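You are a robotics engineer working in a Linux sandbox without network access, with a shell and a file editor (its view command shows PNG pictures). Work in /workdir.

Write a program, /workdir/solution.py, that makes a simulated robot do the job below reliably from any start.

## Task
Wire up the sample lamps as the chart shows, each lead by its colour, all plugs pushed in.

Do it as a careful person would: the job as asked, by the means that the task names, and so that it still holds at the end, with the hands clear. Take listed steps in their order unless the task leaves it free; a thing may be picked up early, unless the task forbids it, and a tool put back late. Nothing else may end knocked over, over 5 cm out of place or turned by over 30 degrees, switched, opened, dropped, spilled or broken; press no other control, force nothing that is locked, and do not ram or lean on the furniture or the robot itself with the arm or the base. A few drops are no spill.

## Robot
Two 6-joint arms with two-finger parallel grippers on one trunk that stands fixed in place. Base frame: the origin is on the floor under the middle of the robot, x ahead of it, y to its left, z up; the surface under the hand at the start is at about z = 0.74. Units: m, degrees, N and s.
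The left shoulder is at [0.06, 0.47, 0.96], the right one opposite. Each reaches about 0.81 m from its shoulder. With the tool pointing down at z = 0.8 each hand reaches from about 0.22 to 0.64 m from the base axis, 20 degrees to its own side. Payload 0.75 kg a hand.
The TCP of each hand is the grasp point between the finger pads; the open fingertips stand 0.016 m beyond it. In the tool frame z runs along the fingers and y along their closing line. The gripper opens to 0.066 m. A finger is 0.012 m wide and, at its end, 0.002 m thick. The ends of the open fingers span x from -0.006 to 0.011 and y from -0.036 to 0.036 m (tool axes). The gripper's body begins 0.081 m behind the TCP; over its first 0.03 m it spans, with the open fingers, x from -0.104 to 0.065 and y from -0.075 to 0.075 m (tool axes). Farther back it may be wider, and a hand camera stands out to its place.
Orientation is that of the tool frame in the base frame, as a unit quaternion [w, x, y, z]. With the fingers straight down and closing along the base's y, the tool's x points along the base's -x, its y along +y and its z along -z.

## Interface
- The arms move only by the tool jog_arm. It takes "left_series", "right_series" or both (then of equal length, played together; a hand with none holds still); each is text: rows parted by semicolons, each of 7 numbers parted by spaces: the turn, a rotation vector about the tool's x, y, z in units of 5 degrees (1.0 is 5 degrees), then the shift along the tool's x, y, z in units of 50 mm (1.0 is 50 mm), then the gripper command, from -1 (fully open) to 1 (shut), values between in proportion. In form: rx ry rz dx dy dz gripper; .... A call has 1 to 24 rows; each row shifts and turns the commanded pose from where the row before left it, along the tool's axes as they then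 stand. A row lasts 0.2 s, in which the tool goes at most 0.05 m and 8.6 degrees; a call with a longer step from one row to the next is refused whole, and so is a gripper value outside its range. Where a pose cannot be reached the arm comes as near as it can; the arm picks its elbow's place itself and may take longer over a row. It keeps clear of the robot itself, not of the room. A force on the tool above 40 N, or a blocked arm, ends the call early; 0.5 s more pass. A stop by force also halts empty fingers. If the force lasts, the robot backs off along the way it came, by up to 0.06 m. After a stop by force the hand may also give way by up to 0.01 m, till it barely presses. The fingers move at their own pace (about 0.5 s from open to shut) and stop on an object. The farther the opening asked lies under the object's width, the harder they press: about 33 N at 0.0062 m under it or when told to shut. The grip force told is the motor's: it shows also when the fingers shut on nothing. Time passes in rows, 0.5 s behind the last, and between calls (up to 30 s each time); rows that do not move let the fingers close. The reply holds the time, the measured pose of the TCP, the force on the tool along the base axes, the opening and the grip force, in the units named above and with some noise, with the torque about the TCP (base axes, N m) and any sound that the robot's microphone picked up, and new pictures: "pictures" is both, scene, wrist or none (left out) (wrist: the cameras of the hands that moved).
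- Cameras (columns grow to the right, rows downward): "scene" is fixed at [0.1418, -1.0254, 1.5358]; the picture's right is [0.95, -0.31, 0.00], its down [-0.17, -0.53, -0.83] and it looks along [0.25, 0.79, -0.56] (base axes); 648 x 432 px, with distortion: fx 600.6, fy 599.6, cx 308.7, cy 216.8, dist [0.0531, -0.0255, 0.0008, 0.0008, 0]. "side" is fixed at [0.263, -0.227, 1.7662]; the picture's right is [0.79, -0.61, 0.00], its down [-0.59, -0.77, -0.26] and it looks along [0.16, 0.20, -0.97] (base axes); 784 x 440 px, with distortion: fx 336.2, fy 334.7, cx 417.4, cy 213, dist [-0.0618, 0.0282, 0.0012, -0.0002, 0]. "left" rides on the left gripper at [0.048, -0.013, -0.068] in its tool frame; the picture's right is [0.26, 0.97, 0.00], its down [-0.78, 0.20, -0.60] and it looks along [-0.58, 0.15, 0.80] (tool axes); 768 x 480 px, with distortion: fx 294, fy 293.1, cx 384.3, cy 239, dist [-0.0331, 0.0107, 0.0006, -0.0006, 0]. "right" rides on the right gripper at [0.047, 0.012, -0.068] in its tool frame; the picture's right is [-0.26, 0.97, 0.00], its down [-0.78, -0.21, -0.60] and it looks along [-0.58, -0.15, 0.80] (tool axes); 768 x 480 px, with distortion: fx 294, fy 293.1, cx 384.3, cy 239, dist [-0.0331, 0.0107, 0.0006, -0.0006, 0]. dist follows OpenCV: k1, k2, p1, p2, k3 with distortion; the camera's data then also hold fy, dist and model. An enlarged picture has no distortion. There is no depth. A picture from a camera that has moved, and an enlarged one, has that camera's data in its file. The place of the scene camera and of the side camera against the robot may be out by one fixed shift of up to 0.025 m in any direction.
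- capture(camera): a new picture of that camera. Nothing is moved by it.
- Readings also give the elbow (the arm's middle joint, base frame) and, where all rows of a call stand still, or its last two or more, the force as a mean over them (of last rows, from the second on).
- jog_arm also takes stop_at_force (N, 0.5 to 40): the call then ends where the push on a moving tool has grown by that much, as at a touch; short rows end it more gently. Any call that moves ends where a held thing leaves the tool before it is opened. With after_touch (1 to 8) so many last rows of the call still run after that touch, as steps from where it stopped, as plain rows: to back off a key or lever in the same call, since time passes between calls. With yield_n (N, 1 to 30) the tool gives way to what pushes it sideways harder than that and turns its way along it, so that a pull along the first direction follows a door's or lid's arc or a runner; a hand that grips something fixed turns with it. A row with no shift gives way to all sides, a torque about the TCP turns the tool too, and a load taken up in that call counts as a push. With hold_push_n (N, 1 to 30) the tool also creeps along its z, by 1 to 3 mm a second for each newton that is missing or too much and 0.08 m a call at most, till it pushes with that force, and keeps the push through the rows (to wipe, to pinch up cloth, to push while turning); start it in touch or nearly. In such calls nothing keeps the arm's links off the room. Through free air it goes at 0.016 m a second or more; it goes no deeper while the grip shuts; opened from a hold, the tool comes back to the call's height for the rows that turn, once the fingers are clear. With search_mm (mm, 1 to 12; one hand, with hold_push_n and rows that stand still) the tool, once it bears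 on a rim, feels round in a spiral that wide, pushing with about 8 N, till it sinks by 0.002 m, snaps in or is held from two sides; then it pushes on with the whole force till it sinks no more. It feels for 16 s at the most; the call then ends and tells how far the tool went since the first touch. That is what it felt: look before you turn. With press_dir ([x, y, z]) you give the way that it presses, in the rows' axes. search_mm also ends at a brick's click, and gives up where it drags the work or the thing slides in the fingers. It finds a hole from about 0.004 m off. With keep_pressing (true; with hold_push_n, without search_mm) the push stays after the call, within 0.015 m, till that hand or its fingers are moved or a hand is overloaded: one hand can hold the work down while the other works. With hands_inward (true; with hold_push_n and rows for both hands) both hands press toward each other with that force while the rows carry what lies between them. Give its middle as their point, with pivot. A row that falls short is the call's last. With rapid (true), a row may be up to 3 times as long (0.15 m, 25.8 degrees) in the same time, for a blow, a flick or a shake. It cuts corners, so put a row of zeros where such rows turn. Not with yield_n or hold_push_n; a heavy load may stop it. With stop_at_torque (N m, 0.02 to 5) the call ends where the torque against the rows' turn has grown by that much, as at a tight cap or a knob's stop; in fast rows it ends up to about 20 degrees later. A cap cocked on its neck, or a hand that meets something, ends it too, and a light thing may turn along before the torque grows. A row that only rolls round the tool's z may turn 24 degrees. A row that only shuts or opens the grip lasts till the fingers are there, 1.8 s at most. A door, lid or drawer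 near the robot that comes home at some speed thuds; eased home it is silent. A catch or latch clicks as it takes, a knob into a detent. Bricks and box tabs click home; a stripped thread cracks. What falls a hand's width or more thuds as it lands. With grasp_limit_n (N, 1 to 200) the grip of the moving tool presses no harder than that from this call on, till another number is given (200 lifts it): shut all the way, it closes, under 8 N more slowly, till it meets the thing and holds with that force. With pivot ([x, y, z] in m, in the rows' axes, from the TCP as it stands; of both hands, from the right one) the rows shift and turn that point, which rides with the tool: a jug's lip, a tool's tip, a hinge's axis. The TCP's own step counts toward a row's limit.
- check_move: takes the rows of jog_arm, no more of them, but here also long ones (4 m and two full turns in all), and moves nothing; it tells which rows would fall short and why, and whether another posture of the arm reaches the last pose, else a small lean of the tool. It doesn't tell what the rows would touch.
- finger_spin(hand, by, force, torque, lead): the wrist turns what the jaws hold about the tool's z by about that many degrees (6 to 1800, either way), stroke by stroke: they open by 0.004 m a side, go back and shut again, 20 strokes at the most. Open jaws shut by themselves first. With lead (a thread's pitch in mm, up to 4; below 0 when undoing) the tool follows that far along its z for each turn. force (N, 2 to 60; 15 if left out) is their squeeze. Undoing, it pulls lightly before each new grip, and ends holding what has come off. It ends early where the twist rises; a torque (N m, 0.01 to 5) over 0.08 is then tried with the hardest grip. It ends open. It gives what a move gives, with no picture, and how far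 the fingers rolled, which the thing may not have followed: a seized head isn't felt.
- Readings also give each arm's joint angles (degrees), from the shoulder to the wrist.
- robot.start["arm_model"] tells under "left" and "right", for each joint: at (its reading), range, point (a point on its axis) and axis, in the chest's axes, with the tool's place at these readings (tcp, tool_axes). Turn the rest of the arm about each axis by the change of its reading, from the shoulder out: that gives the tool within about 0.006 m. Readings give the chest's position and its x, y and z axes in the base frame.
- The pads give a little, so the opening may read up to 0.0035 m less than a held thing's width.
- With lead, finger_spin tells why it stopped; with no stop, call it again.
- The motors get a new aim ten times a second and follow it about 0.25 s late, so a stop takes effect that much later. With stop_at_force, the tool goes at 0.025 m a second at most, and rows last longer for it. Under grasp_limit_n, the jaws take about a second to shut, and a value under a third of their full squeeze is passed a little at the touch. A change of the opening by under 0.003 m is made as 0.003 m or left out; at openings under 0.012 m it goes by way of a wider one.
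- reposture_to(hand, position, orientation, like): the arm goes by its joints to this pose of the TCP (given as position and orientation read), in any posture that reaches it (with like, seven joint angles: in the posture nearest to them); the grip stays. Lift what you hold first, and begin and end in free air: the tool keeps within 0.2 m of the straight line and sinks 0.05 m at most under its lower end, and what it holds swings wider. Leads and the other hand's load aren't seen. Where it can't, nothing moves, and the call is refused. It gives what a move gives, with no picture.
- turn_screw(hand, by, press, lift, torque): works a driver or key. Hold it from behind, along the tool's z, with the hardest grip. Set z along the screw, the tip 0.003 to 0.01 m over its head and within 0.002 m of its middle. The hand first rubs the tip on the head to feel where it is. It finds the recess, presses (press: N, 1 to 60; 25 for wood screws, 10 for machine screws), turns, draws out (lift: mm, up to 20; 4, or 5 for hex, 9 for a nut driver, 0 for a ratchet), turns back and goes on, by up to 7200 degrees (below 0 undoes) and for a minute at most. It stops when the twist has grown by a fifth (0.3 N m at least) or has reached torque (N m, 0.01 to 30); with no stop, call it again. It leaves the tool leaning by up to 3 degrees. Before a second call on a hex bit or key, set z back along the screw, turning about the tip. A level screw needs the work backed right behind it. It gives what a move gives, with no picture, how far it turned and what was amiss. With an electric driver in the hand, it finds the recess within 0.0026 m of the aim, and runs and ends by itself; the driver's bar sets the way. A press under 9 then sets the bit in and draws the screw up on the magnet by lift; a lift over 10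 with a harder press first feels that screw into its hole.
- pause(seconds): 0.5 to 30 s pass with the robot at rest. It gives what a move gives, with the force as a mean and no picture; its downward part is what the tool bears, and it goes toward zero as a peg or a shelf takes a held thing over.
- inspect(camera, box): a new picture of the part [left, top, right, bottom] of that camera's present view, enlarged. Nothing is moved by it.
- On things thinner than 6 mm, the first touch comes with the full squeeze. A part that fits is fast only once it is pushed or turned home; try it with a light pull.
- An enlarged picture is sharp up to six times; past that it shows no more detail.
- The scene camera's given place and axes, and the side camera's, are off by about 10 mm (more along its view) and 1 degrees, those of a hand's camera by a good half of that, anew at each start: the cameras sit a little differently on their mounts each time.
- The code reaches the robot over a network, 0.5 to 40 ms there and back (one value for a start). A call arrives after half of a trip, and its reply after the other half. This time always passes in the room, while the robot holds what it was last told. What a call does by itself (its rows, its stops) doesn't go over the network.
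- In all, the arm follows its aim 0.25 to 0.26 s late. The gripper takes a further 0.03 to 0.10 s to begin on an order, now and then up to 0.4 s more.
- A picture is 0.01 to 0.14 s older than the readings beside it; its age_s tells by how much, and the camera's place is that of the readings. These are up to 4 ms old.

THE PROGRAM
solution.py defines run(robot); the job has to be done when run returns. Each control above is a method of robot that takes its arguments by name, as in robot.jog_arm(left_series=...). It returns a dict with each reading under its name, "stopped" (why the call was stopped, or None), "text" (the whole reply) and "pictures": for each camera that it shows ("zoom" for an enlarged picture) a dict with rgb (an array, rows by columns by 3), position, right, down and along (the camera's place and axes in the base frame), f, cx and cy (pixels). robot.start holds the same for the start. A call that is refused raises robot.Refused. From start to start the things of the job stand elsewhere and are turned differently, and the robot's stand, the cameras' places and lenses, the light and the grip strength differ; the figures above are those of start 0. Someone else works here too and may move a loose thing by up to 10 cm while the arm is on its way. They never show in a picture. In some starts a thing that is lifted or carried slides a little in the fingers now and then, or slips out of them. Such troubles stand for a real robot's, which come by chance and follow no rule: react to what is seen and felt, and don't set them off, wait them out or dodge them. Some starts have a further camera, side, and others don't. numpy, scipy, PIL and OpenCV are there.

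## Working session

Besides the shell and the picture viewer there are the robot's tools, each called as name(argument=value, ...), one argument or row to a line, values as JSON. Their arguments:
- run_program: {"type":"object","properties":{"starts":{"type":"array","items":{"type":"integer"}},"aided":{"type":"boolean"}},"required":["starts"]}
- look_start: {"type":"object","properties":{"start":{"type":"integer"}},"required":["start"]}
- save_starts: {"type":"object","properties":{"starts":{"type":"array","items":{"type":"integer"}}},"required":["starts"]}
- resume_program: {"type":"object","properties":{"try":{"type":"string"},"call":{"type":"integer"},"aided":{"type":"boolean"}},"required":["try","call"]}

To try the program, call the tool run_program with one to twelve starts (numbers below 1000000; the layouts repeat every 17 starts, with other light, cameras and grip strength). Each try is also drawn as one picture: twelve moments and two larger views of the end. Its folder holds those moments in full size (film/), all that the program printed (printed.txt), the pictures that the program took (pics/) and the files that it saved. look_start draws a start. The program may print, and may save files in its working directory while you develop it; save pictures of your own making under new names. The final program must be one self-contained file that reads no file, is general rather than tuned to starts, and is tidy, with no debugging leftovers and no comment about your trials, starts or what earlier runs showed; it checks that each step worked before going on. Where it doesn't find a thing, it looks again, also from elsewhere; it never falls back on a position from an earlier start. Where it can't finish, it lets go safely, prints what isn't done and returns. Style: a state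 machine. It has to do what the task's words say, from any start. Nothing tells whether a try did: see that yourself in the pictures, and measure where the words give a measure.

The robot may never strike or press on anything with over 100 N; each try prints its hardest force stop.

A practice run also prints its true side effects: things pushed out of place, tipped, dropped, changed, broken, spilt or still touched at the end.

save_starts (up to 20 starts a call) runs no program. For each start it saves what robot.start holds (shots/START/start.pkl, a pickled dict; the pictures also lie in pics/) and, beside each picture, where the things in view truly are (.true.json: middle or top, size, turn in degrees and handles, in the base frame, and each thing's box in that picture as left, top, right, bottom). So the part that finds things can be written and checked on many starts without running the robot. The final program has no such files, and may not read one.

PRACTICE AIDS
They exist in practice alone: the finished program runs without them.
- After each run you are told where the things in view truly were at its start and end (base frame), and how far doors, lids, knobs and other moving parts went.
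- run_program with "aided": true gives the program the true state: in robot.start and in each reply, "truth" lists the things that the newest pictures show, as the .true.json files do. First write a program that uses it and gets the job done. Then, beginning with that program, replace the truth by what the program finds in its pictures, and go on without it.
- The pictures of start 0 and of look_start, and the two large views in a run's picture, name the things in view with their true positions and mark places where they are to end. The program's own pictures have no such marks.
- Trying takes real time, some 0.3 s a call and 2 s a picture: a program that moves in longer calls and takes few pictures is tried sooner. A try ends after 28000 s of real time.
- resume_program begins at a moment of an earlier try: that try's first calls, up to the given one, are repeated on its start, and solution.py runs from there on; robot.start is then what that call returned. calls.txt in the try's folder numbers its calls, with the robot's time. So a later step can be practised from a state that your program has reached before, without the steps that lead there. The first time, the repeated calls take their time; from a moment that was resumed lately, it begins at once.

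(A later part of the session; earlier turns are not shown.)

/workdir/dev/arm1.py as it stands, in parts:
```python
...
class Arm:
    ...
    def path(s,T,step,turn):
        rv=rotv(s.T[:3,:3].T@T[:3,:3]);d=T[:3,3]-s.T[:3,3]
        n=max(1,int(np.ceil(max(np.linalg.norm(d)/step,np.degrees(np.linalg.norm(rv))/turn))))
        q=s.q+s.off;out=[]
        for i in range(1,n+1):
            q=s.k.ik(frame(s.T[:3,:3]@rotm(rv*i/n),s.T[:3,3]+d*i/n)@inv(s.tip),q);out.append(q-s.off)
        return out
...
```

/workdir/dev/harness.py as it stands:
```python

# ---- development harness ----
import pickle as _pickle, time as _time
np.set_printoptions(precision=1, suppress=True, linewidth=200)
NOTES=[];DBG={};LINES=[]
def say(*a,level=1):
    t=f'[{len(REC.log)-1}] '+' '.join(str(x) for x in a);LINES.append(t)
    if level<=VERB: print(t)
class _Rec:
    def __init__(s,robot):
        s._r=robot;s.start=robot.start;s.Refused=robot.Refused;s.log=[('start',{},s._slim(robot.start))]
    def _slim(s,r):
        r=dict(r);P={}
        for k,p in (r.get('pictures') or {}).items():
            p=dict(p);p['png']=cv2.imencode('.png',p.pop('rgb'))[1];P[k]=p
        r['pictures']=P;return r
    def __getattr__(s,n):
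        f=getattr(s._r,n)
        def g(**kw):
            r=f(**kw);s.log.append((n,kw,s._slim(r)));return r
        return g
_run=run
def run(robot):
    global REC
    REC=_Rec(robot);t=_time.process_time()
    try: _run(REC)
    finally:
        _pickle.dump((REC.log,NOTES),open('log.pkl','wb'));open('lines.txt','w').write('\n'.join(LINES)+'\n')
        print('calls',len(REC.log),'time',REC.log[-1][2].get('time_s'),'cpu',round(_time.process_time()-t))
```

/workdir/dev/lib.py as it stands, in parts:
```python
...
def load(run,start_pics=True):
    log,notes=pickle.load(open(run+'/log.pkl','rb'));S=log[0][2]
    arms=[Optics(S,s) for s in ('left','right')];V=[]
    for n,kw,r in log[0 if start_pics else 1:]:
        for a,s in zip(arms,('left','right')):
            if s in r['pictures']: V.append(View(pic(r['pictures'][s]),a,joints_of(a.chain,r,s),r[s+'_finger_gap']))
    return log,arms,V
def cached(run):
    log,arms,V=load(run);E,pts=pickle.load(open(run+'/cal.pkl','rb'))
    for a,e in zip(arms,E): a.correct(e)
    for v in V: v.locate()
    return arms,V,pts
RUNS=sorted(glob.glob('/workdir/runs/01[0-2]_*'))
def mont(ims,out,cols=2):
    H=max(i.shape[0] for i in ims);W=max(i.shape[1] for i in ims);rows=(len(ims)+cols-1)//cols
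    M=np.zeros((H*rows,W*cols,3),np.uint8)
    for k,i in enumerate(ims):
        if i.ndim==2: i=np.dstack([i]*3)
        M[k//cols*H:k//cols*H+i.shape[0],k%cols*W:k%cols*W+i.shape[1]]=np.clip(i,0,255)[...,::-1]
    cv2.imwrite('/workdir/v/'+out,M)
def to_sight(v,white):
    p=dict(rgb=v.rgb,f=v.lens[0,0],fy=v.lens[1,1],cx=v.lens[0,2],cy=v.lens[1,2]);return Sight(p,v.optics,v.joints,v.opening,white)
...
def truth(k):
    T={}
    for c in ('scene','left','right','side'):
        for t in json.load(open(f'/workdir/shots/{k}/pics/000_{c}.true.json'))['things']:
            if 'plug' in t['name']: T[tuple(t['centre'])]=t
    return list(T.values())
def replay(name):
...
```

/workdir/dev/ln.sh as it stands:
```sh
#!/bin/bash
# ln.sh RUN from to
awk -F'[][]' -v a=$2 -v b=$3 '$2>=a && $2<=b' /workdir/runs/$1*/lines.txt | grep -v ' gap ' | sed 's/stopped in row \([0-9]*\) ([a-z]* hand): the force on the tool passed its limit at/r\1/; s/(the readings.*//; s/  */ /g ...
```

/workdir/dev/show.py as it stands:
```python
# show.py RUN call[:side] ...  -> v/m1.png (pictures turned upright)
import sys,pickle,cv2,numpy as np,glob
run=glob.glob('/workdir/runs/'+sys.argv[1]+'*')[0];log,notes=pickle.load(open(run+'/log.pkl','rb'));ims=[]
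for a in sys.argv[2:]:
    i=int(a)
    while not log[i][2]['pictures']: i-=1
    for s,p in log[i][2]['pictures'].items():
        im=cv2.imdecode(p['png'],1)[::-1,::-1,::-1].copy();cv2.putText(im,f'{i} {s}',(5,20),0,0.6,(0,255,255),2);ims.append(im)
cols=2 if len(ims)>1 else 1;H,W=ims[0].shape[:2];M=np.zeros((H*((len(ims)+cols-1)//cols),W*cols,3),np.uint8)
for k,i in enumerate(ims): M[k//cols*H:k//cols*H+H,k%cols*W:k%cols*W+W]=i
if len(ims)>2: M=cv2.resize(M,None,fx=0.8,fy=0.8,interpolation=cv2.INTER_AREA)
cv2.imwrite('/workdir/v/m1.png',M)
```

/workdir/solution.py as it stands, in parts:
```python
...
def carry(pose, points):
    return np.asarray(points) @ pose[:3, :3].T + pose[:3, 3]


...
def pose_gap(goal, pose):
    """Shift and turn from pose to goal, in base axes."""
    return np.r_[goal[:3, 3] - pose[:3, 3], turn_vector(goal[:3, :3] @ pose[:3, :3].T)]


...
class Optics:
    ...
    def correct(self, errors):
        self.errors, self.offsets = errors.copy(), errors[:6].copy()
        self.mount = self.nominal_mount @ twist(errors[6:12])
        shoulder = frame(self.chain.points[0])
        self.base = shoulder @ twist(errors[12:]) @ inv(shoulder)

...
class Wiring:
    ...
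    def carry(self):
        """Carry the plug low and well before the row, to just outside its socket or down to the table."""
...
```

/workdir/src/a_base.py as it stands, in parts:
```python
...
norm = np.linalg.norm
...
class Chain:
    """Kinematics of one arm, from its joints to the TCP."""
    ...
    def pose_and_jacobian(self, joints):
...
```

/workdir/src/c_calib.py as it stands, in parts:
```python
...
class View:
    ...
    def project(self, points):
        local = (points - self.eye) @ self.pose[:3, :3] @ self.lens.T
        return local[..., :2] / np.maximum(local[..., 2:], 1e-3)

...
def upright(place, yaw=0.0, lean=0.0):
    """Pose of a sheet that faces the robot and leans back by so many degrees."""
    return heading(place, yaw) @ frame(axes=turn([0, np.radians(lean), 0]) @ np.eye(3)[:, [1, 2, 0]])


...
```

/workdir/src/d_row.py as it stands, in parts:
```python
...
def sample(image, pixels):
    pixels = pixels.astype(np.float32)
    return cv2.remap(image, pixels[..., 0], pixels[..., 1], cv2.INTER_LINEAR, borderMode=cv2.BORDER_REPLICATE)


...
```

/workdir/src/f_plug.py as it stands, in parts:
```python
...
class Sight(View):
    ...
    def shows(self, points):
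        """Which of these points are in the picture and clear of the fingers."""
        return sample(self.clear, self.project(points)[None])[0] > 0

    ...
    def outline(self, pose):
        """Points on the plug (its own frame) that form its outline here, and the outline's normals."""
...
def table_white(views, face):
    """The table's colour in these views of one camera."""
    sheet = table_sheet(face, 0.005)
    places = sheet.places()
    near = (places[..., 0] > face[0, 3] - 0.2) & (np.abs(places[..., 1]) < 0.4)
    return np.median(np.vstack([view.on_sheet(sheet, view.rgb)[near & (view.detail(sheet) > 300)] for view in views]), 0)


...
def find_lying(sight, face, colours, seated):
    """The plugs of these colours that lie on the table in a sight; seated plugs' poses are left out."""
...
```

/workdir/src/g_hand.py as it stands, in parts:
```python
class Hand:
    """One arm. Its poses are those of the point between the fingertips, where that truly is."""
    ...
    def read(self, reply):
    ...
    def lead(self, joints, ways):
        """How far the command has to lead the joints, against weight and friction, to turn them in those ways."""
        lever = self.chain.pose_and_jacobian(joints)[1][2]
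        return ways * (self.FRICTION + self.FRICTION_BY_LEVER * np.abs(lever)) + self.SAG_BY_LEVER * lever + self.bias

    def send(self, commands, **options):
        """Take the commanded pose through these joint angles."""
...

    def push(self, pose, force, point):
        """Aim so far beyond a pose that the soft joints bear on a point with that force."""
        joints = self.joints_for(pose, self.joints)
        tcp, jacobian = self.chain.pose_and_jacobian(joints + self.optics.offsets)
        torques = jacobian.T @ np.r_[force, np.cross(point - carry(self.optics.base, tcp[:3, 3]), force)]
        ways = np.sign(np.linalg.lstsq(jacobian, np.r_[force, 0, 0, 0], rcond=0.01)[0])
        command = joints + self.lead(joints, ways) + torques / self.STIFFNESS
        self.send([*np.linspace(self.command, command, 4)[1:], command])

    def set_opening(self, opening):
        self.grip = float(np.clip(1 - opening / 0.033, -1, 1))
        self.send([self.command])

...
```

```bash
cd /workdir && cat > dev/r7.py <<'EOF'
exec(open('/workdir/dev/lib.py').read())
run=glob.glob('/workdir/runs/'+sys.argv[1]+'*')[0];log,notes=pickle.load(open(run+'/log.pkl','rb'))
ch={s:Chain(log[0][2],s) for s in('left','right')}
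for n in notes:
    if n[0]!='send' or not int(sys.argv[2])<=n[2]<=int(sys.argv[3]): continue
    _,s,i,q0,q,cmd,bias=n;r=log[i][2]
    J=ch[s].pose_and_jacobian(q)[1];w=np.r_[r[s+'_wrist_force'],r[s+'_ft_torque']]
    f=lambda v,p=1:' '.join(f'{x:5.{p}f}' for x in v)
    print(i,s[0],'dq',f(np.degrees(q-q0),2),'| tau',f(-J.T@w),'| lag',f(np.degrees(cmd-q)),'| F',f(w[:3],0))
EOF
python3 dev/r7.py 016_start127 281 300; python3 dev/r7.py 016_start119 162 168;  python3 dev/r7.py 016_start119 205 213
```

```text
282 r dq 19.67 14.32 -42.19 -8.79 -3.04 -91.41 | tau   1.1  -0.2  -2.7  -0.2  -2.4  -0.1 | lag   0.1  -0.3  -0.9  -0.1  -0.1  -0.5 | F    -6    -9     3
283 r dq -2.50  7.01 -6.90  0.74 -0.83 -2.69 | tau   1.2  -0.9  -4.0  -0.2  -3.3   0.0 | lag  -0.2  -0.4  -0.7   0.0  -0.3  -0.5 | F   -10   -13     4
284 r dq  0.02  0.14 -0.27 -0.03  0.26  0.07 | tau   0.5  -0.4  -3.6  -0.3  -3.2   0.0 | lag  -0.2  -0.6  -0.4   0.1  -0.6  -0.6 | F   -11   -12     4
286 r dq -3.28  5.91 -13.37 10.58 11.07 -10.52 | tau   0.9  -2.1  -4.6  -0.1  -3.7  -0.1 | lag  -0.1  -0.5  -0.6   0.1  -0.2  -0.3 | F   -13   -16     2
287 r dq -0.32  1.58 -2.91  0.48  1.41 -0.91 | tau  -0.4  -1.5  -3.7  -0.3  -3.3  -0.0 | lag  -0.4  -0.3  -1.0  -0.2  -0.3  -0.2 | F   -12   -11     3
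288 r dq  0.01  0.39 -0.75  0.08  0.50 -0.23 | tau  -3.1  -3.4  -7.8  -1.7  -6.7  -0.1 | lag  -1.3  -0.7  -1.0  -1.6  -1.0  -0.1 | F   -29   -22     5
289 r dq  0.71 -2.27  5.20 -0.20 -2.35  1.03 | tau  -0.6   0.8   4.5   0.1   4.2  -0.0 | lag   0.3  -3.3   0.2  -0.4  -0.6   0.4 | F    15    17    -5
290 r dq  0.04 -0.06  0.10 -0.11 -0.10  0.09 | tau  -0.8   1.1   4.6   0.0   4.1  -0.0 | lag   0.3  -3.2   0.1  -0.3  -0.5   0.3 | F    14    17    -5
291 r dq -0.58  0.82 -2.63  0.50  1.31 -0.52 | tau   0.5  -2.3  -5.1  -0.2  -4.2  -0.0 | lag  -0.1  -0.7  -0.3  -0.1  -0.4  -0.1 | F   -15   -17     3
292 r dq -0.36  0.85 -1.67  0.20  0.63 -0.59 | tau   0.6  -3.1  -6.0  -0.3  -4.8  -0.0 | lag  -0.3   0.2  -2.0  -0.6   0.4  -0.3 | F   -17   -19     2
293 r dq  0.06  0.30 -0.58 -0.13  0.47  0.01 | tau  -2.6  -3.1  -7.2  -1.5  -6.1  -0.1 | lag  -1.3  -0.1  -2.1  -1.4  -0.3  -0.4 | F   -26   -21     4
294 r dq  0.85 -2.65  5.81 -0.66 -2.77  1.63 | tau  -0.3   1.3   4.9   0.2   4.2  -0.0 | lag   0.2  -3.0  -0.2  -0.1  -0.4  -0.0 | F    15    17    -4
295 r dq  0.01 -0.01 -0.01 -0.00  0.02  0.01 | tau  -1.0   0.7   4.6  -0.0   4.2  -0.0 | lag   0.2  -3.0  -0.2  -0.1  -0.4  -0.0 | F    15    18    -6
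296 r dq -0.44  1.55 -3.62  0.34  1.43 -0.73 | tau   0.3  -1.9  -4.0  -0.2  -3.2   0.0 | lag  -0.1  -0.2  -1.3   0.2   0.4  -0.3 | F   -12   -13     2
297 r dq -0.31  1.70 -3.41  0.54  1.93 -1.12 | tau   0.0  -2.2  -5.0  -0.3  -4.3  -0.0 | lag  -0.4   0.3  -2.3   0.0   0.8  -0.3 | F   -16   -17     3
298 r dq -0.03  0.18 -0.31  0.12  0.18 -0.21 | tau  -4.2   2.1   0.4  -1.3  -0.8  -0.1 | lag  -1.4  -0.5  -1.6  -1.4  -0.3  -0.3 | F    -8     3     5
299 r dq  0.76 -2.83  6.27 -0.42 -3.18  1.62 | tau  -0.2   0.6   4.5   0.2   4.1  -0.0 | lag   0.3  -2.6  -1.1  -0.1   0.4  -0.1 | F    16    17    -6
300 r dq  0.04 -0.07  0.14 -0.11 -0.13  0.11 | tau  -0.8   1.0   4.6   0.1   4.0   0.0 | lag   0.2  -2.6  -1.2   0.0   0.6  -0.3 | F    14    17    -5
162 r dq -3.16 -1.02 -9.74  7.09  3.72  2.21 | tau   1.1  -1.3  -4.5  -0.1  -3.2   0.1 | lag  -0.1  -0.4  -0.8  -0.1  -0.2   0.4 | F    -9   -14     2
163 r dq -2.72  7.06 -7.01  1.17 -0.94 -2.90 | tau   0.4  -1.2  -4.3  -0.2  -3.2   0.0 | lag  -0.1  -0.6  -0.6  -0.1  -0.3  -0.1 | F   -11   -14     4
164 r dq  0.03 -0.00  0.03 -0.19 -0.08  0.16 | tau   1.1  -1.2  -4.2  -0.1  -3.1   0.0 | lag  -0.1  -0.6  -0.7   0.1  -0.2  -0.3 | F   -10   -14     3
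165 r dq -0.86  0.83 -1.93  2.11  1.24 -2.54 | tau   0.7  -2.5  -5.2  -0.3  -3.3  -0.0 | lag  -0.1  -0.4  -1.1   0.2   0.4  -0.6 | F   -12   -16     1
166 r dq -0.57  1.27 -2.97  1.70  1.95 -2.22 | tau  -0.1  -0.4  -5.7  -0.4  -4.6  -0.1 | lag  -0.2  -0.4  -0.8  -0.5  -0.5  -0.0 | F   -20   -21     7
167 r dq -0.10  0.21 -0.36 -0.07  0.13 -0.33 | tau  -3.0  -1.0  -3.9  -1.1  -3.0  -0.1 | lag  -1.1  -0.7  -1.0  -1.5  -0.8   0.1 | F   -15    -9     4
168 r dq -0.13  0.31 -0.47 -0.56 -0.13 -0.29 | tau  -0.2   1.3   2.6   0.2   1.7   0.0 | lag  -2.6  -1.0  -1.5  -2.4  -1.0   0.1 | F     6     8    -0
205 r dq -2.62  7.22 -4.95 -0.58 -2.87 -0.54 | tau  -0.1  -0.3  -3.7  -0.4  -1.9  -0.1 | lag  -0.2  -0.1  -0.7   0.0  -0.3  -0.1 | F   -10    -4     4
206 r dq -0.01  0.02 -0.08  0.05  0.05 -0.07 | tau   0.4   0.2  -2.7  -0.2  -1.6  -0.1 | lag  -0.2  -0.2  -0.7  -0.0  -0.4  -0.1 | F    -8    -5     4
207 r dq  0.12  0.56 -0.46 -3.59 -1.01  3.61 | tau   0.7   1.1  -1.1  -0.1  -1.0  -0.1 | lag   0.1  -0.3  -0.3  -0.1  -0.4   0.1 | F    -4    -4     5
208 r dq  0.12 -0.03  0.56 -0.50 -0.49  0.23 | tau  -0.4  -0.3   3.1   0.1   1.4  -0.1 | lag   0.0  -2.2   0.1   0.3   0.0  -0.6 | F     9     6    -4
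209 r dq -0.37  0.79 -1.62  1.53  1.17 -1.85 | tau  -0.7  -1.1  -3.8  -0.4  -1.4   0.1 | lag  -0.5  -0.2  -1.0   0.5   0.1  -0.9 | F   -10    -4     1
210 r dq -0.32  0.17 -0.46  1.17  0.10 -1.94 | tau  -1.9  -3.0  -6.0  -0.8  -2.2   0.1 | lag  -0.7  -0.6  -1.2  -1.1  -0.4   0.8 | F   -14    -3    -1
211 r dq -0.13  0.37 -0.48 -0.72 -0.21  0.51 | tau  -3.0  -4.6  -8.6  -1.4  -3.1  -0.1 | lag  -1.3  -1.2  -1.8  -0.9  -0.7  -0.2 | F   -20    -3    -2
212 r dq -0.25  0.24 -0.45  0.31 -0.07 -0.64 | tau  -3.3  -6.7 -10.8  -1.6  -3.8  -0.0 | lag  -1.4  -1.7  -1.7  -1.7  -1.0   0.5 | F   -24    -4    -5
213 r dq -0.02  0.00  0.04 -0.21 -0.12  0.07 | tau  -0.5   1.2   2.1   0.1   0.7  -0.0 | lag  -0.1  -1.3  -0.3   0.5   0.2  -0.4 | F     4     3     1
```

```bash
cd /workdir && head -5 runs/016_start119/calls.txt | cut -c1-150; sed -n '166,168p' runs/016_start119/calls.txt | cut -c1-100; grep -l "open(" dev/e*.py; grep -n "hold_push\|search_mm" dev/*.py | cut -c1-220 | head
```

```text
1 1.8 s reposture_to
2 3.6 s reposture_to
3 5.5 s jog_arm
4 6.3 s jog_arm
5 10.3 s jog_arm
166 317.9 s jog_arm
167 319.2 s jog_arm
168 320.5 s jog_arm
dev/e3.py
dev/e6.py
dev/e7.py
```

```bash
cd /workdir && python3 - <<'EOF'
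import re
p='src/g_hand.py';s=open(p).read()
a=s.index('    def push(self');b=s.index('    def set_opening')
s=s[:a]+'''    def press(self, force, point):
        """Aim so far beyond the present pose that the soft joints bear on a point with that force."""
        tcp, jacobian = self.chain.pose_and_jacobian(self.joints + self.optics.offsets)
        torques = jacobian.T @ np.r_[force, np.cross(point - carry(self.optics.base, tcp[:3, 3]), force)]
        command = self.joints + self.lead(self.joints, 0) + torques / self.STIFFNESS
        self.send([*np.linspace(self.command, command, 3)[1:], command])

'''+s[b:]
open(p,'w').write(s)
EOF
cat > dev/e8.py <<'EOF'
def run(robot):
    global REC
    import pickle
    log,notes=pickle.load(open('/workdir/runs/'+RUN+'/log.pkl','rb'))
    now=robot.start;REC=_Rec(robot);S=dict(log[0][2]);REC.start=S
    _,errs,face,places,wanted,white=[n for n in notes if n[0]=='cal'][0]
    n=[n for n in notes if n[0]=='send' and n[2]==CALL][0];side=n[1];k=int(side=='right')
    h=Hand(REC,side);h.optics.correct(errs[k]);h.read(now);h.command=n[5];h.bias=n[6];h.grip=1
    axis=face[:3,2];p0=h.pose;point=places[SOCKET]
    for F in FORCES:
        q=h.joints
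        try: h.press(F*axis,point)
        except Stopped as e: print('STOP',e);break
        g=pose_gap(h.pose,p0)
        print(F,'moved',g[:3]*1000,np.degrees(g[3:]),'F',h.force,'dq',np.degrees(h.joints-q),h.snapped)
        if h.snapped: break
    h.press(0*axis,point);g=pose_gap(h.pose,p0);print('relax',g[:3]*1000,np.degrees(g[3:]),h.force)
EOF
(cat src/[a-z]_*.py dev/harness.py dev/e8.py; echo "VERB=1;RUN='016_start119';CALL=166;SOCKET=7;FORCES=(0,10,16,22,27,31,34,34)") > solution.py
```

```text
(no output)
```

resume_program(
  try="016_start119",
  call=166,
)

```text
start 119: the program ran to its end; ended at 326 s after 7 calls; force stops 1, the hardest at 40 N; side effects: ag purple lead b is still touched; picture: runs/017_start119/film.png
truly, at the start (base frame, m): red lead middle [0.329, 0.059, 0.742]; red plug middle [0.402, 0.14, 0.747], turned -56.0 degrees; red plug middle [0.432, 0.098, 0.747], turned -55.0 degrees; orange lead middle [0.326, 0.353, 0.742]; orange plug middle [0.429, 0.391, 0.747], turned -83.0 degrees; orange plug middle [0.435, 0.34, 0.747], turned -83.0 degrees; blue lead middle [0.294, -0.078, 0.742]; blue plug middle [0.403, -0.062, 0.747], turned -96.0 degrees; blue plug middle [0.398, -0.114, 0.747], turned -96.0 degrees; green lead middle [0.319, -0.197, 0.742]; green plug middle [0.422, -0.158, 0.747], turned -83.0 degrees; green plug middle [0.428, -0.21, 0.747], turned -83.0 degrees; yellow lead middle [0.355, -0.379, 0.742]; yellow plug middle [0.45, -0.323, 0.747], turned -73.0 degrees; yellow plug middle [0.465, -0.373, 0.747], turned -73.0 degrees; purple lead middle [0.31, 0.011, 0.744]
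truly, at the end (base frame, m): red lead middle [0.367, 0.195, 0.75]; red plug middle [0.495, 0.22, 0.77], turned -91.0 degrees; red plug middle [0.432, 0.101, 0.747], turned -114.0 degrees; orange lead middle [0.39, 0.289, 0.756]; orange plug middle [0.495, 0.325, 0.771], turned -90.0 degrees; orange plug middle [0.495, 0.26, 0.77], turned -90.0 degrees; blue lead middle [0.37, -0.037, 0.753]; blue plug middle [0.496, -0.072, 0.77], turned -90.0 degrees; blue plug middle [0.401, -0.115, 0.747], turned -116.0 degrees; green lead middle [0.319, -0.197, 0.742]; green plug middle [0.422, -0.158, 0.747], turned -83.0 degrees; green plug middle [0.428, -0.21, 0.747], turned -83.0 degrees; yellow lead middle [0.355, -0.379, 0.742]; yellow plug middle [0.45, -0.323, 0.747], turned -73.0 degrees; yellow plug middle [0.465, -0.373, 0.747], turned -73.0 degrees; purple lead middle [0.362, 0.004, 0.749]
0 moved [-0.1 -0.2  0.3] [-0.2  0.1  0.1] F [3.6 6.4 0.7] dq [ 0.   0.1 -0.3  0.1  0.4 -0.2] False
10 moved [ 0.  -0.5  0.4] [-0.5 -0.1  0.7] F [-11.4  -1.9  -5.1] dq [-0.  -0.1  0.2 -0.1 -0.1 -0.7] False
16 moved [ 1.8 -1.1  0.8] [-1.  -0.5  1.1] F [-27.8 -17.1  -6.3] dq [-0.   0.1 -0.3 -0.6  0.1 -0.3] False
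22 moved [ 3.7 -1.2  1.3] [-1.3 -1.2  1.6] F [-31.7 -14.7  -7. ] dq [ 0.   0.1 -0.1 -0.7 -0.1 -0.2] False
27 moved [ 5.7 -1.5  1.8] [-1.8 -2.   2.3] F [-34.6 -10.5  -6. ] dq [ 0.1  0.   0.  -1.  -0.3 -0.1] False
STOP stopped in row 3 (right hand): the force on the tool passed its limit at 40 N (the readings are from after the stop); the commanded pose is now the measured one
relax [ 6.4 -1.4  2. ] [-2.4 -2.8  2.7] [4.2 4.7 0.9]
```

```bash
cd /workdir && cat > dev/e9.py <<'EOF'
def run(robot):
    global REC
    import pickle
    np.set_printoptions(precision=2)
    log,notes=pickle.load(open('/workdir/runs/'+RUN+'/log.pkl','rb'))
    now=robot.start;REC=_Rec(robot);S=dict(log[0][2]);REC.start=S
    _,errs,face,places,wanted,white=[n for n in notes if n[0]=='cal'][0]
    n=[n for n in notes if n[0]=='send' and n[2]==CALL][0];side=n[1];k=int(side=='right')
    h=Hand(REC,side);h.optics.correct(errs[k]);h.read(now);h.command=n[5];h.bias=n[6];h.grip=1
    print(np.degrees(h.joints),np.degrees(h.lead(h.joints,0)))
    for j,steps in ((2,[0,0]+[.2]*6+[-.2]*6+[.4]),(1,[-.4]*6+[.4]*6)):
        q=h.joints;c=h.command
        for d in steps:
            h.send([h.command+np.eye(6)[j]*np.radians(d)]*2)
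            print(j,f'{np.degrees(h.command-c)[j]:.1f}','dq',np.degrees(h.joints-q)[:3],'F',np.round(h.force))
EOF
(cat src/[a-z]_*.py dev/harness.py dev/e9.py; echo "VERB=1;RUN='016_start119';CALL=165") > solution.py
```

```text
(no output)
```

resume_program(
  try="016_start119",
  call=165,
)

```text
start 119: the program ran to its end; ended at 340 s after 27 calls; force stops 0; side effects: ag purple lead b is still touched; picture: runs/018_start119/film.png
truly, at the start (base frame, m): red lead middle [0.329, 0.059, 0.742]; red plug middle [0.402, 0.14, 0.747], turned -56.0 degrees; red plug middle [0.432, 0.098, 0.747], turned -55.0 degrees; orange lead middle [0.326, 0.353, 0.742]; orange plug middle [0.429, 0.391, 0.747], turned -83.0 degrees; orange plug middle [0.435, 0.34, 0.747], turned -83.0 degrees; blue lead middle [0.294, -0.078, 0.742]; blue plug middle [0.403, -0.062, 0.747], turned -96.0 degrees; blue plug middle [0.398, -0.114, 0.747], turned -96.0 degrees; green lead middle [0.319, -0.197, 0.742]; green plug middle [0.422, -0.158, 0.747], turned -83.0 degrees; green plug middle [0.428, -0.21, 0.747], turned -83.0 degrees; yellow lead middle [0.355, -0.379, 0.742]; yellow plug middle [0.45, -0.323, 0.747], turned -73.0 degrees; yellow plug middle [0.465, -0.373, 0.747], turned -73.0 degrees; purple lead middle [0.31, 0.011, 0.744]
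truly, at the end (base frame, m): red lead middle [0.367, 0.195, 0.75]; red plug middle [0.495, 0.22, 0.77], turned -91.0 degrees; red plug middle [0.432, 0.101, 0.747], turned -114.0 degrees; orange lead middle [0.39, 0.289, 0.756]; orange plug middle [0.495, 0.325, 0.771], turned -90.0 degrees; orange plug middle [0.495, 0.26, 0.77], turned -90.0 degrees; blue lead middle [0.369, -0.037, 0.752]; blue plug middle [0.496, -0.072, 0.77], turned -90.0 degrees; blue plug middle [0.401, -0.115, 0.747], turned -114.0 degrees; green lead middle [0.319, -0.197, 0.742]; green plug middle [0.422, -0.158, 0.747], turned -83.0 degrees; green plug middle [0.428, -0.21, 0.747], turned -83.0 degrees; yellow lead middle [0.355, -0.379, 0.742]; yellow plug middle [0.45, -0.323, 0.747], turned -73.0 degrees; yellow plug middle [0.465, -0.373, 0.747], turned -73.0 degrees; purple lead middle [0.355, 0.005, 0.748]
[ 52.22  55.31  58.23 -17.49  45.56  65.34] [ 0.01 -1.81 -0.31 -0.28 -0.05  0.09]
2 0.0 dq [-0.04 -0.02  0.  ] F [-12. -15.   2.]
2 0.0 dq [-0.05  0.01 -0.09] F [-11. -14.   2.]
2 0.2 dq [-0.03  0.08 -0.27] F [-11. -15.   2.]
2 0.4 dq [-0.05  0.13 -0.31] F [-7. -9.  2.]
2 0.6 dq [-0.12  0.21 -0.  ] F [-11. -14.   2.]
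2 0.8 dq [-0.14  0.24  0.01] F [ -7. -10.   4.]
2 1.0 dq [-0.13  0.3  -0.09] F [3. 5. 3.]
2 1.2 dq [-0.15  0.39 -0.03] F [-3. -3.  2.]
2 1.0 dq [-0.16  0.41 -0.02] F [2. 3. 2.]
2 0.8 dq [-0.16  0.42 -0.02] F [ -9. -12.   2.]
2 0.6 dq [-0.16  0.49 -0.27] F [-11. -15.   3.]
2 0.4 dq [-0.16  0.5  -0.3 ] F [-4. -5.  3.]
2 0.2 dq [-0.15  0.55 -0.38] F [-7. -8.  2.]
2 -0.0 dq [-0.11  0.55 -0.37] F [-7. -7.  2.]
2 0.4 dq [-0.16  0.53 -0.17] F [ -7. -10.   2.]
1 -0.4 dq [-0.01 -0.07  0.08] F [-8. -9.  1.]
1 -0.8 dq [-0.03 -0.09 -0.11] F [-5. -8. -1.]
1 -1.2 dq [ 0.01 -0.06 -0.21] F [-2. -2. -2.]
1 -1.6 dq [ 0.   -0.07 -0.22] F [ 2.  1. -3.]
1 -2.0 dq [ 0.01 -0.08 -0.26] F [ 1.  0. -4.]
1 -2.4 dq [ 0.04 -0.04 -0.41] F [ 5.  6. -5.]
1 -2.0 dq [ 0.03 -0.09 -0.39] F [ 3.  3. -4.]
1 -1.6 dq [ 0.01 -0.12 -0.39] F [ 4.  4. -3.]
1 -1.2 dq [ 0.02 -0.16 -0.31] F [-5. -6. -0.]
1 -0.8 dq [ 0.03 -0.12 -0.55] F [ 7. 10. -1.]
1 -0.4 dq [ 0.01 -0.13 -0.46] F [-5. -5.  1.]
1 0.0 dq [ 0.01 -0.12 -0.46] F [-3. -3.  2.]
```

```bash
cd /workdir && cat > dev/r8.py <<'EOF'
import glob,pickle,re,collections
C=collections.Counter()
for f in sorted(glob.glob('/workdir/runs/*/log.pkl')):
    try: log=pickle.load(open(f,'rb'))
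    except Exception as e: continue
    if isinstance(log,tuple): log=log[0]
    for i,e in enumerate(log):
        try: s=e[2].get('stopped')
        except Exception: continue
        if s: C[f.split('/')[3][:3],re.sub(r'\d+(\.\d+)?|left|right','#',s)]+=1
for k,v in C.items(): print(v,k)
EOF
python3 dev/r8.py; python3 dev/r7.py 016_start119 168 173; python3 dev/r7.py 016_start125 336 345;  grep -n TROUBLE runs/015*/lines.txt | cut -c1-100
```

```text
2 ('015', 'stopped in row # (# hand): the force on the tool passed its limit at # N (the readings are from after the stop); the commanded pose is now the measured one')
25 ('016', 'stopped in row # (# hand): the force on the tool passed its limit at # N (the readings are from after the stop); the commanded pose is now the measured one')
168 r dq -0.13  0.31 -0.47 -0.56 -0.13 -0.29 | tau  -0.2   1.3   2.6   0.2   1.7   0.0 | lag  -2.6  -1.0  -1.5  -2.4  -1.0   0.1 | F     6     8    -0
169 r dq  1.14 -1.10  2.71 -1.02 -0.88  2.02 | tau  -0.9   0.4   4.1   0.2   3.4   0.1 | lag  -0.0  -3.7   0.7  -0.2  -0.7  -0.1 | F    12    15    -5
170 r dq  0.01 -0.01  0.03 -0.01 -0.01  0.02 | tau  -1.3   0.8   4.2   0.1   3.3   0.1 | lag  -0.0  -3.7   0.7  -0.1  -0.6  -0.2 | F    11    15    -4
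171 r dq -0.58 -0.15 -0.57  2.18  0.75 -1.28 | tau  -0.3  -2.2  -0.6  -0.1   0.5   0.0 | lag  -0.2  -3.1  -0.7   0.0  -0.3  -0.5 | F     1     2    -5
172 r dq -0.44  1.58 -2.09  0.74  0.80 -1.11 | tau  -0.5   0.6  -1.7  -0.3  -1.7  -0.1 | lag  -0.5  -1.0  -0.8  -0.2  -0.5  -0.7 | F    -7    -7     4
173 r dq  0.00  0.24 -0.49  0.11  0.39 -0.13 | tau  -3.2  -3.3  -8.2  -1.4  -5.6  -0.0 | lag  -1.5  -1.3  -0.8  -1.3  -1.2  -0.7 | F   -26   -22     4
336 l dq  0.00  0.01 -0.06 -0.10  0.15  0.17 | tau   0.2   0.4  -1.2  -0.0  -0.9  -0.0 | lag  -3.0  -1.8  -2.1  -3.2  -2.3  -0.2 | F    -5     4     2
337 l dq  0.78 -1.20  3.36 -0.60 -1.92  1.35 | tau  -0.1  -0.4   3.4   0.2   2.5   0.0 | lag   0.1  -2.9  -0.2   0.2   0.2   0.2 | F    11    -8    -5
338 l dq  0.01 -0.02  0.02 -0.00  0.00  0.01 | tau  -0.6  -0.6   3.0   0.1   2.3   0.0 | lag   0.1  -2.9  -0.2   0.2   0.2   0.2 | F     9    -8    -5
339 l dq  0.81 -0.97  2.59 -3.82 -3.63  4.11 | tau  -0.3  -1.1   1.4   0.0   1.3   0.0 | lag   0.0  -3.0   0.1  -0.1  -0.3   0.5 | F     6    -5    -5
340 l dq -0.02 -0.34  0.11  0.03  0.07  0.05 | tau  -0.1  -0.3   3.2   0.2   2.3  -0.0 | lag   0.1  -3.0   0.0  -0.2   0.1   0.6 | F    10    -8    -5
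341 l dq  0.04  0.02 -0.15 -0.05 -0.17  0.20 | tau   0.3  -2.6  -1.4  -0.1  -0.3  -0.0 | lag   0.1  -3.0  -0.7  -0.3  -0.2   0.6 | F     1    -0    -5
342 l dq -0.57  0.61 -1.32  0.40  0.50 -0.72 | tau   0.2  -1.2  -3.9  -0.3  -2.2   0.0 | lag  -0.2  -0.5  -1.3  -0.0   0.7   0.0 | F   -10     8     2
343 l dq -0.04  0.54 -1.02 -0.35  0.70 -0.28 | tau  -1.4  -2.8  -6.4  -1.0  -3.3  -0.0 | lag  -0.9  -1.3  -0.8  -0.6  -0.5   0.2 | F   -17     9     1
344 l dq -0.00  0.18 -0.19 -0.35 -0.07  0.12 | tau  -4.8  -4.0  -8.4  -2.2  -4.5  -0.0 | lag  -2.0  -1.6  -1.7  -1.5  -1.0  -0.2 | F   -24     6     1
345 l dq -0.03  0.08 -0.14 -0.09 -0.04 -0.09 | tau  -6.0  -4.7  -8.8  -2.7  -4.5  -0.1 | lag  -2.5  -2.0  -1.8  -2.2  -1.4  -0.1 | F   -26     4    -0
207:[339] TROUBLE INSERT Stopped('stopped in row 3 (left hand): the force on the tool passed its lim
292:[457] TROUBLE INSERT Stopped('stopped in row 4 (left hand): the force on the tool passed its lim
```

```bash
cd /workdir && cat > dev/z2.py <<'EOF'
# z2.py RUN:call ... : zoomed crops
exec(open('/workdir/dev/lib.py').read())
ims=[];R_={}
for a in sys.argv[1:]:
    run,i=a.split(':');i=int(i)
    if run not in R_: R_[run]=replay(run if '_' in run else '*start'+run)
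    log,notes,row,wanted,sight,lines=R_[run];s=sight(i)
    c=s.project(carry(s.tcp,[0.0035,0,0.02]));R=75;k=2
    im=cv2.resize(cv2.getRectSubPix(s.rgb,(2*R,2*R),tuple(map(float,c))),None,fx=k,fy=k,interpolation=cv2.INTER_CUBIC)
    im=np.uint8(255*(im/255)**0.7)
    for n in notes:
        if n[0] in('held','seated') and n[2]==i:
            for pose,col in ((n[4],(0,255,255)),(n[5],(255,0,255))):
                for u in s.project(carry(pose,s.outline(pose)[0])): cv2.circle(im,tuple(np.int32(np.round((u-c+R)*k-0.5))),1,col,-1)
    im=im[::-1,::-1].copy();cv2.putText(im,a[-7:],(5,20),0,0.6,(255,255,0),2);ims.append(im)
mont(ims,'m1.png',min(4,len(ims)))
EOF
python3 dev/z2.py 016_start119:386 016_start125:328 016_start125:376 016_start132:103 016_start125:101 016_start127:420 016_start127:436 016_start119:148; bash dev/ln.sh 016_start119 378 392;bash dev/ln.sh 016_start127 88 97
```

```text
[380] hover 6.6 [440.5 -322.8 752.5] 0.99
[383] grip 0.0138 [-0.2 -0.1 -0.6] [31.5 35.8 26.5 40.3 20.9]
[386] held [-1.5 -0.6 -7.4] [-0.8 9.7 -0.2] 0.56 0.6
[386] TROUBLE AIM NotSeen('the plug well in the fingers')
[90] hover 1.4 [388.4 -122.3 746.7] 0.96
[93] grip 0.0132 [0.1 -0.6 0.5] [43.7 42.6 43.5 39.6 43.7]
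[96] held [2.8 0.3 2. ] [-0. 2.3 0.8] 0.33 0.33
[96] TROUBLE AIM NotSeen('the plug in the fingers')
```

View /workdir/v/m1.png

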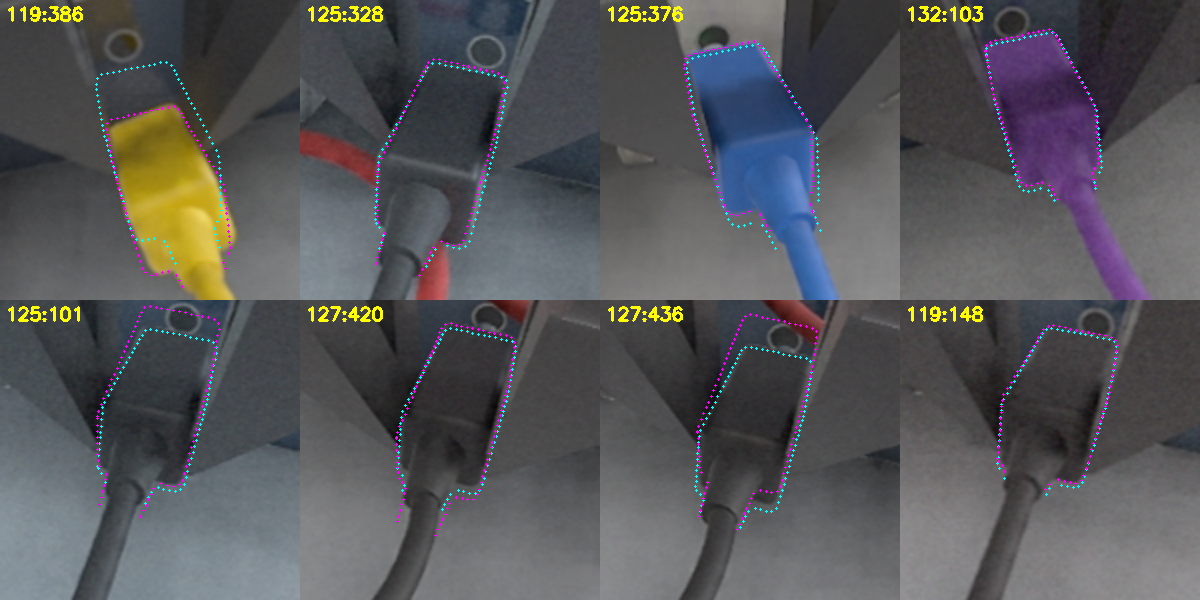

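```bash
cd /workdir && cat > dev/z3.py <<'EOF'
exec(open('/workdir/dev/lib.py').read())
for run in sys.argv[1:]:
    log,notes,row,wanted,sight,lines=replay(run)
    for n in notes:
        if n[0] in('held','seated') and n[3] in('black','blue'):
            s=sight(n[2]);out=[]
            for name,P in (('nose',[.010,0,.007]),('beyond',[.019,0,.007]),('rear',[-.014,.005*(1 if s.optics.chain.points[0][1]<0 else -1),-.004]),('boot',[-.02,0,.003]),('table',[-.03,.012,-.01])):
                u=s.project(carry(n[4],P));c=cv2.getRectSubPix(s.image,(5,5),tuple(map(float,u))).mean((0,1))
                h=cv2.cvtColor(np.float32(c[None,None]),cv2.COLOR_RGB2HSV)[0,0];out.append(f'{name} {h[0]:3.0f} {h[1]:.2f} {h[2]:.2f}')
            if n[3]=='black' or n[2]%3==0: print(run[-3:],n[2],n[0][0],n[3][:3],' | '.join(out))
EOF
python3 dev/z3.py 016_start119 016_start125 016_start127 016_start132
```

```text
119 148 h bla nose 315 0.03 0.29 | beyond 191 0.03 0.24 | rear 329 0.04 0.23 | boot  63 0.02 0.27 | table 174 0.03 0.80
119 228 h bla nose 315 0.01 0.25 | beyond 162 0.02 0.26 | rear 296 0.01 0.25 | boot  44 0.01 0.32 | table 172 0.04 0.82
119 235 h bla nose 216 0.09 0.29 | beyond 213 0.16 0.34 | rear 312 0.02 0.28 | boot 242 0.01 0.39 | table 188 0.05 0.96
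119 245 s bla nose 222 0.08 0.24 | beyond 213 0.28 0.44 | rear 209 0.01 0.31 | boot 109 0.01 0.50 | table 165 0.03 0.98
119 258 h bla nose  52 0.04 0.29 | beyond  79 0.04 0.43 | rear 120 0.01 0.47 | boot  68 0.02 0.35 | table 163 0.03 0.91
119 267 s bla nose  50 0.05 0.26 | beyond  62 0.06 0.70 | rear 329 0.06 0.25 | boot  12 0.04 0.39 | table 140 0.02 0.86
119 345 h blu nose 221 0.71 0.80 | beyond 219 0.01 0.24 | rear 220 0.78 1.04 | boot 219 0.76 1.29 | table 231 0.02 0.93
119 354 s blu nose 219 0.76 0.91 | beyond 227 0.10 0.69 | rear 220 0.77 0.82 | boot 219 0.74 1.24 | table 218 0.02 0.78
125 101 h bla nose 219 0.05 0.27 | beyond 200 0.13 0.20 | rear 238 0.04 0.25 | boot 191 0.04 0.25 | table 196 0.05 0.80
125 117 h bla nose 224 0.07 0.26 | beyond 194 0.12 0.23 | rear 212 0.06 0.24 | boot 198 0.03 0.27 | table 192 0.05 0.79
125 198 h bla nose 226 0.07 0.25 | beyond 353 0.32 0.17 | rear 215 0.06 0.23 | boot 176 0.02 0.24 | table 191 0.04 0.76
125 328 h bla nose 211 0.10 0.23 | beyond 194 0.06 0.30 | rear 347 0.15 0.28 | boot 189 0.04 0.38 | table 196 0.04 0.81
125 338 h bla nose 205 0.16 0.17 | beyond 209 0.13 0.36 | rear 240 0.03 0.30 | boot 203 0.03 0.43 | table 204 0.04 0.82
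125 349 h bla nose 216 0.22 0.15 | beyond 217 0.69 0.10 | rear 229 0.02 0.30 | boot 196 0.04 0.42 | table 186 0.03 0.87
125 420 h blu nose 219 0.79 0.89 | beyond 231 0.08 0.41 | rear 220 0.76 0.95 | boot 220 0.74 1.22 | table 257 0.02 0.87
127 59 h bla nose 254 0.04 0.25 | beyond 186 0.04 0.23 | rear 342 0.02 0.19 | boot   7 0.02 0.22 | table 187 0.03 0.80
127 96 h blu nose 220 0.72 0.91 | beyond 221 0.54 0.80 | rear 207 0.02 0.53 | boot 219 0.80 0.82 | table 214 0.01 0.79
127 196 h bla nose 274 0.04 0.22 | beyond 187 0.03 0.21 | rear 288 0.01 0.32 | boot  30 0.02 0.27 | table 199 0.03 0.78
127 383 h bla nose  33 0.04 0.29 | beyond 158 0.01 0.20 | rear 343 0.01 0.29 | boot  15 0.03 0.25 | table 210 0.01 0.85
127 392 s bla nose  41 0.04 0.25 | beyond  46 0.07 0.75 | rear 324 0.02 0.27 | boot 352 0.02 0.39 | table 355 0.00 0.86
127 420 h bla nose 275 0.04 0.21 | beyond 223 0.07 0.20 | rear 259 0.02 0.25 | boot   3 0.02 0.24 | table 208 0.02 0.76
127 436 h bla nose 260 0.04 0.22 | beyond 253 0.03 0.18 | rear 156 0.00 0.28 | boot 357 0.01 0.27 | table 219 0.02 0.77
132 175 h bla nose  31 0.04 0.24 | beyond  71 0.02 0.34 | rear  31 0.02 0.45 | boot 126 0.01 0.25 | table 147 0.02 0.83
132 183 s bla nose  68 0.03 0.21 | beyond  53 0.08 0.67 | rear  61 0.01 0.28 | boot 329 0.01 0.36 | table  49 0.02 0.83
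```

```bash
cd /workdir && bash dev/ln.sh 016_start119 372 400; python3 dev/show.py 016_start119 376 380 
```

```text
[374] seated 10 [-1.1 -0.1 0.6] [2.4 -0.5 0.9] 1.0
[377] look 2/2 right yellow [442.6 -325.4 747.1] -12 -> 8 0.2
[380] hover 6.6 [440.5 -322.8 752.5] 0.99
[383] grip 0.0138 [-0.2 -0.1 -0.6] [31.5 35.8 26.5 40.3 20.9]
[386] held [-1.5 -0.6 -7.4] [-0.8 9.7 -0.2] 0.56 0.6
[386] TROUBLE AIM NotSeen('the plug well in the fingers')
[393] look 2/2 right yellow [438.5 -327.1 747.2] -51 -> 8 0.2
[396] hover 0.9 [437.9 -327.6 746.8] 0.99
[399] grip 0.0128 [-0.7 -0.2 -1.5] [36.4 39.2 33.7 41.6 31.4]
```

View /workdir/v/m1.png

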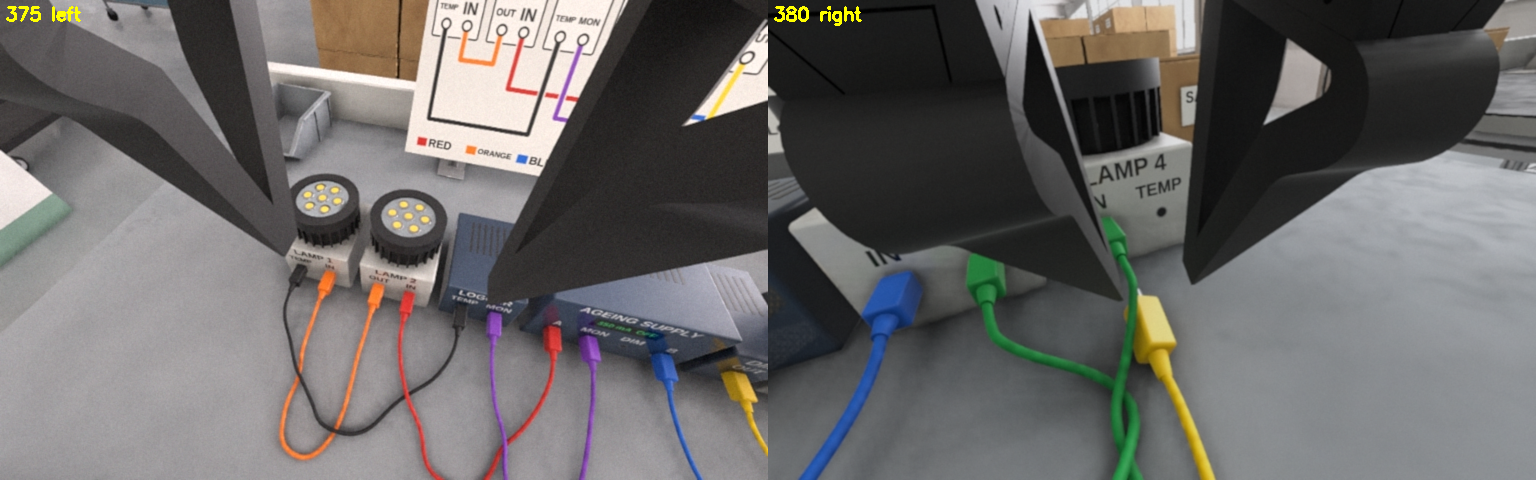

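```bash
cd /workdir && cat > dev/z4.py <<'EOF'
exec(open('/workdir/dev/lib.py').read())
for run in RUNS:
    k=int(run.split('start')[1]);arms,V,pts=cached(run)
    face=upright([0.56 if k%17 in(13,16) else 0.508,0,0.77]);W={a:table_white([v for v in V if v.optics is a],face) for a in arms}
    T=[t for t in truth(k%17) if 'black' in t['name']];vals=[];sat=[];sh=[]
    for v in V[2:12]:
        s=to_sight(v,W[v.optics])
        for t in T:
            P=np.array(t['centre'])+[0,0,0.006]
            if s.shows(P[None]).all():
                c=cv2.getRectSubPix(s.image,(3,3),tuple(map(float,s.project(P)))).mean((0,1));vals.append(c.max());sat.append(np.ptp(c))
                a=np.linspace(0,6.28,40);Q=np.array(t['centre'])+np.c_[0.022*np.cos(a),0.022*np.sin(a),a*0-0.007]
                sh.append(np.percentile(sample(s.image,s.project(Q)[None])[0].max(1),30))
    print(k,len(vals),'top',np.percentile(vals,[0,50,90,100]),'chroma',np.percentile(sat,[50,90]),'table',np.percentile(sh,[0,20,50]),'white',W[arms[0]])
EOF
python3 dev/z4.py
```

```text
Traceback (most recent call last):
  File "/workdir/dev/z4.py", line 14, in <module>
    print(k,len(vals),'top',np.percentile(vals,[0,50,90,100]),'chroma',np.percentile(sat,[50,90]),'table',np.percentile(sh,[0,20,50]),'white',W[arms[0]])
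                            ~~~~~~~~~~~~~^^^^^^^^^^^^^^^^^^^^
IndexError: index -1 is out of bounds for axis 0 with size 0
```

```bash
cd /workdir && ls shots | tr '\n' ' '; python3 -c "
exec(open('/workdir/dev/lib.py').read())
print(truth(102)[:2] if os.path.exists('shots/102') else truth(0)[:2])"
```

```text
0 1 10 11 12 13 14 15 16 2 3 4 5 6 7 8 9 [{'name': 'red plug', 'centre': [0.402, 0.14, 0.747], 'size': [0.014, 0.014, 0.048], 'yaw': -56.0, 'tilt': 90, 'foot_top_z': [0.74, 0.754], 'box': [373, 172, 381, 185]}, {'name': 'red plug', 'centre': [0.432, 0.098, 0.747], 'size': [0.014, 0.014, 0.048], 'yaw': -55.0, 'tilt': 90, 'foot_top_z': [0.74, 0.754], 'box': [388, 176, 395, 189]}]
```

```bash
cd /workdir && python3 -c "
exec(open('/workdir/dev/lib.py').read())
print(Counter(t['name'] for t in truth(0)))" && sed -i "s/if 'black' in t\['name'\]/if t['name'].split()[0] not in HUES/" dev/z4.py && python3 dev/z4.py 2>&1 | tail -18
```

```text
Counter({'red plug': 2, 'orange plug': 2, 'blue plug': 2, 'green plug': 2, 'yellow plug': 2})
    return _ureduce(a,
                    func=_quantile_ureduce_func,
    ...<5 lines>...
                    overwrite_input=overwrite_input,
                    method=method)
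    r = func(a, **kwargs)
    result = _quantile(arr,
                       quantiles=q,
    ...<2 lines>...
                       out=out,
                       weights=wgt)
    slices_having_nans = np.isnan(arr[-1, ...])
                                  ~~~^^^^^^^^^
IndexError: index -1 is out of bounds for axis 0 with size 0
```

```bash
cd /workdir && cat > dev/z4.py <<'EOF'
exec(open('/workdir/dev/lib.py').read())
for run in RUNS:
    k=int(run.split('start')[1]);arms,V,pts=cached(run)
    face=upright([0.56 if k%17 in(13,16) else 0.508,0,0.77]);W={a:table_white([v for v in V if v.optics is a],face) for a in arms}
    vals=[];sat=[];sh=[];S=[to_sight(v,W[v.optics]) for v in V[2:12]]
    F=[p for s in S[:5] for p in find_lying(s,face,['black'],[])];T=[]
    for p in sorted(F,key=lambda p:-sum(norm(p.place-o.place)<0.006 for o in F)-p.fit):
        if all(norm(p.place-t)>0.012 for t in T) and len(T)<2: T.append(p.place)
    for s in S:
        for t in T:
            P=t+[0,0,0.006]
            if s.shows(P[None]).all():
                c=cv2.getRectSubPix(s.image,(3,3),tuple(map(float,s.project(P)))).mean((0,1));vals.append(c.max());sat.append(np.ptp(c))
                a=np.linspace(0,6.28,40);Q=t+np.c_[0.022*np.cos(a),0.022*np.sin(a),a*0-0.007]
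                sh.append(np.percentile(sample(s.image,s.project(Q)[None])[0].max(1),40))
    print(k,len(vals),'top',np.percentile(vals,[0,50,90,100]),'chroma',np.percentile(sat,[50,90]),'table',np.percentile(sh,[0,20,50]),'white',np.int32(W[arms[0]]))
EOF
python3 dev/z4.py 2>&1 | tail -17
```

```text
    return _ureduce(a,
                    func=_quantile_ureduce_func,
    ...<5 lines>...
                    overwrite_input=overwrite_input,
                    method=method)
    r = func(a, **kwargs)
    result = _quantile(arr,
                       quantiles=q,
    ...<2 lines>...
                       out=out,
                       weights=wgt)
    slices_having_nans = np.isnan(arr[-1, ...])
                                  ~~~^^^^^^^^^
IndexError: index -1 is out of bounds for axis 0 with size 0
```

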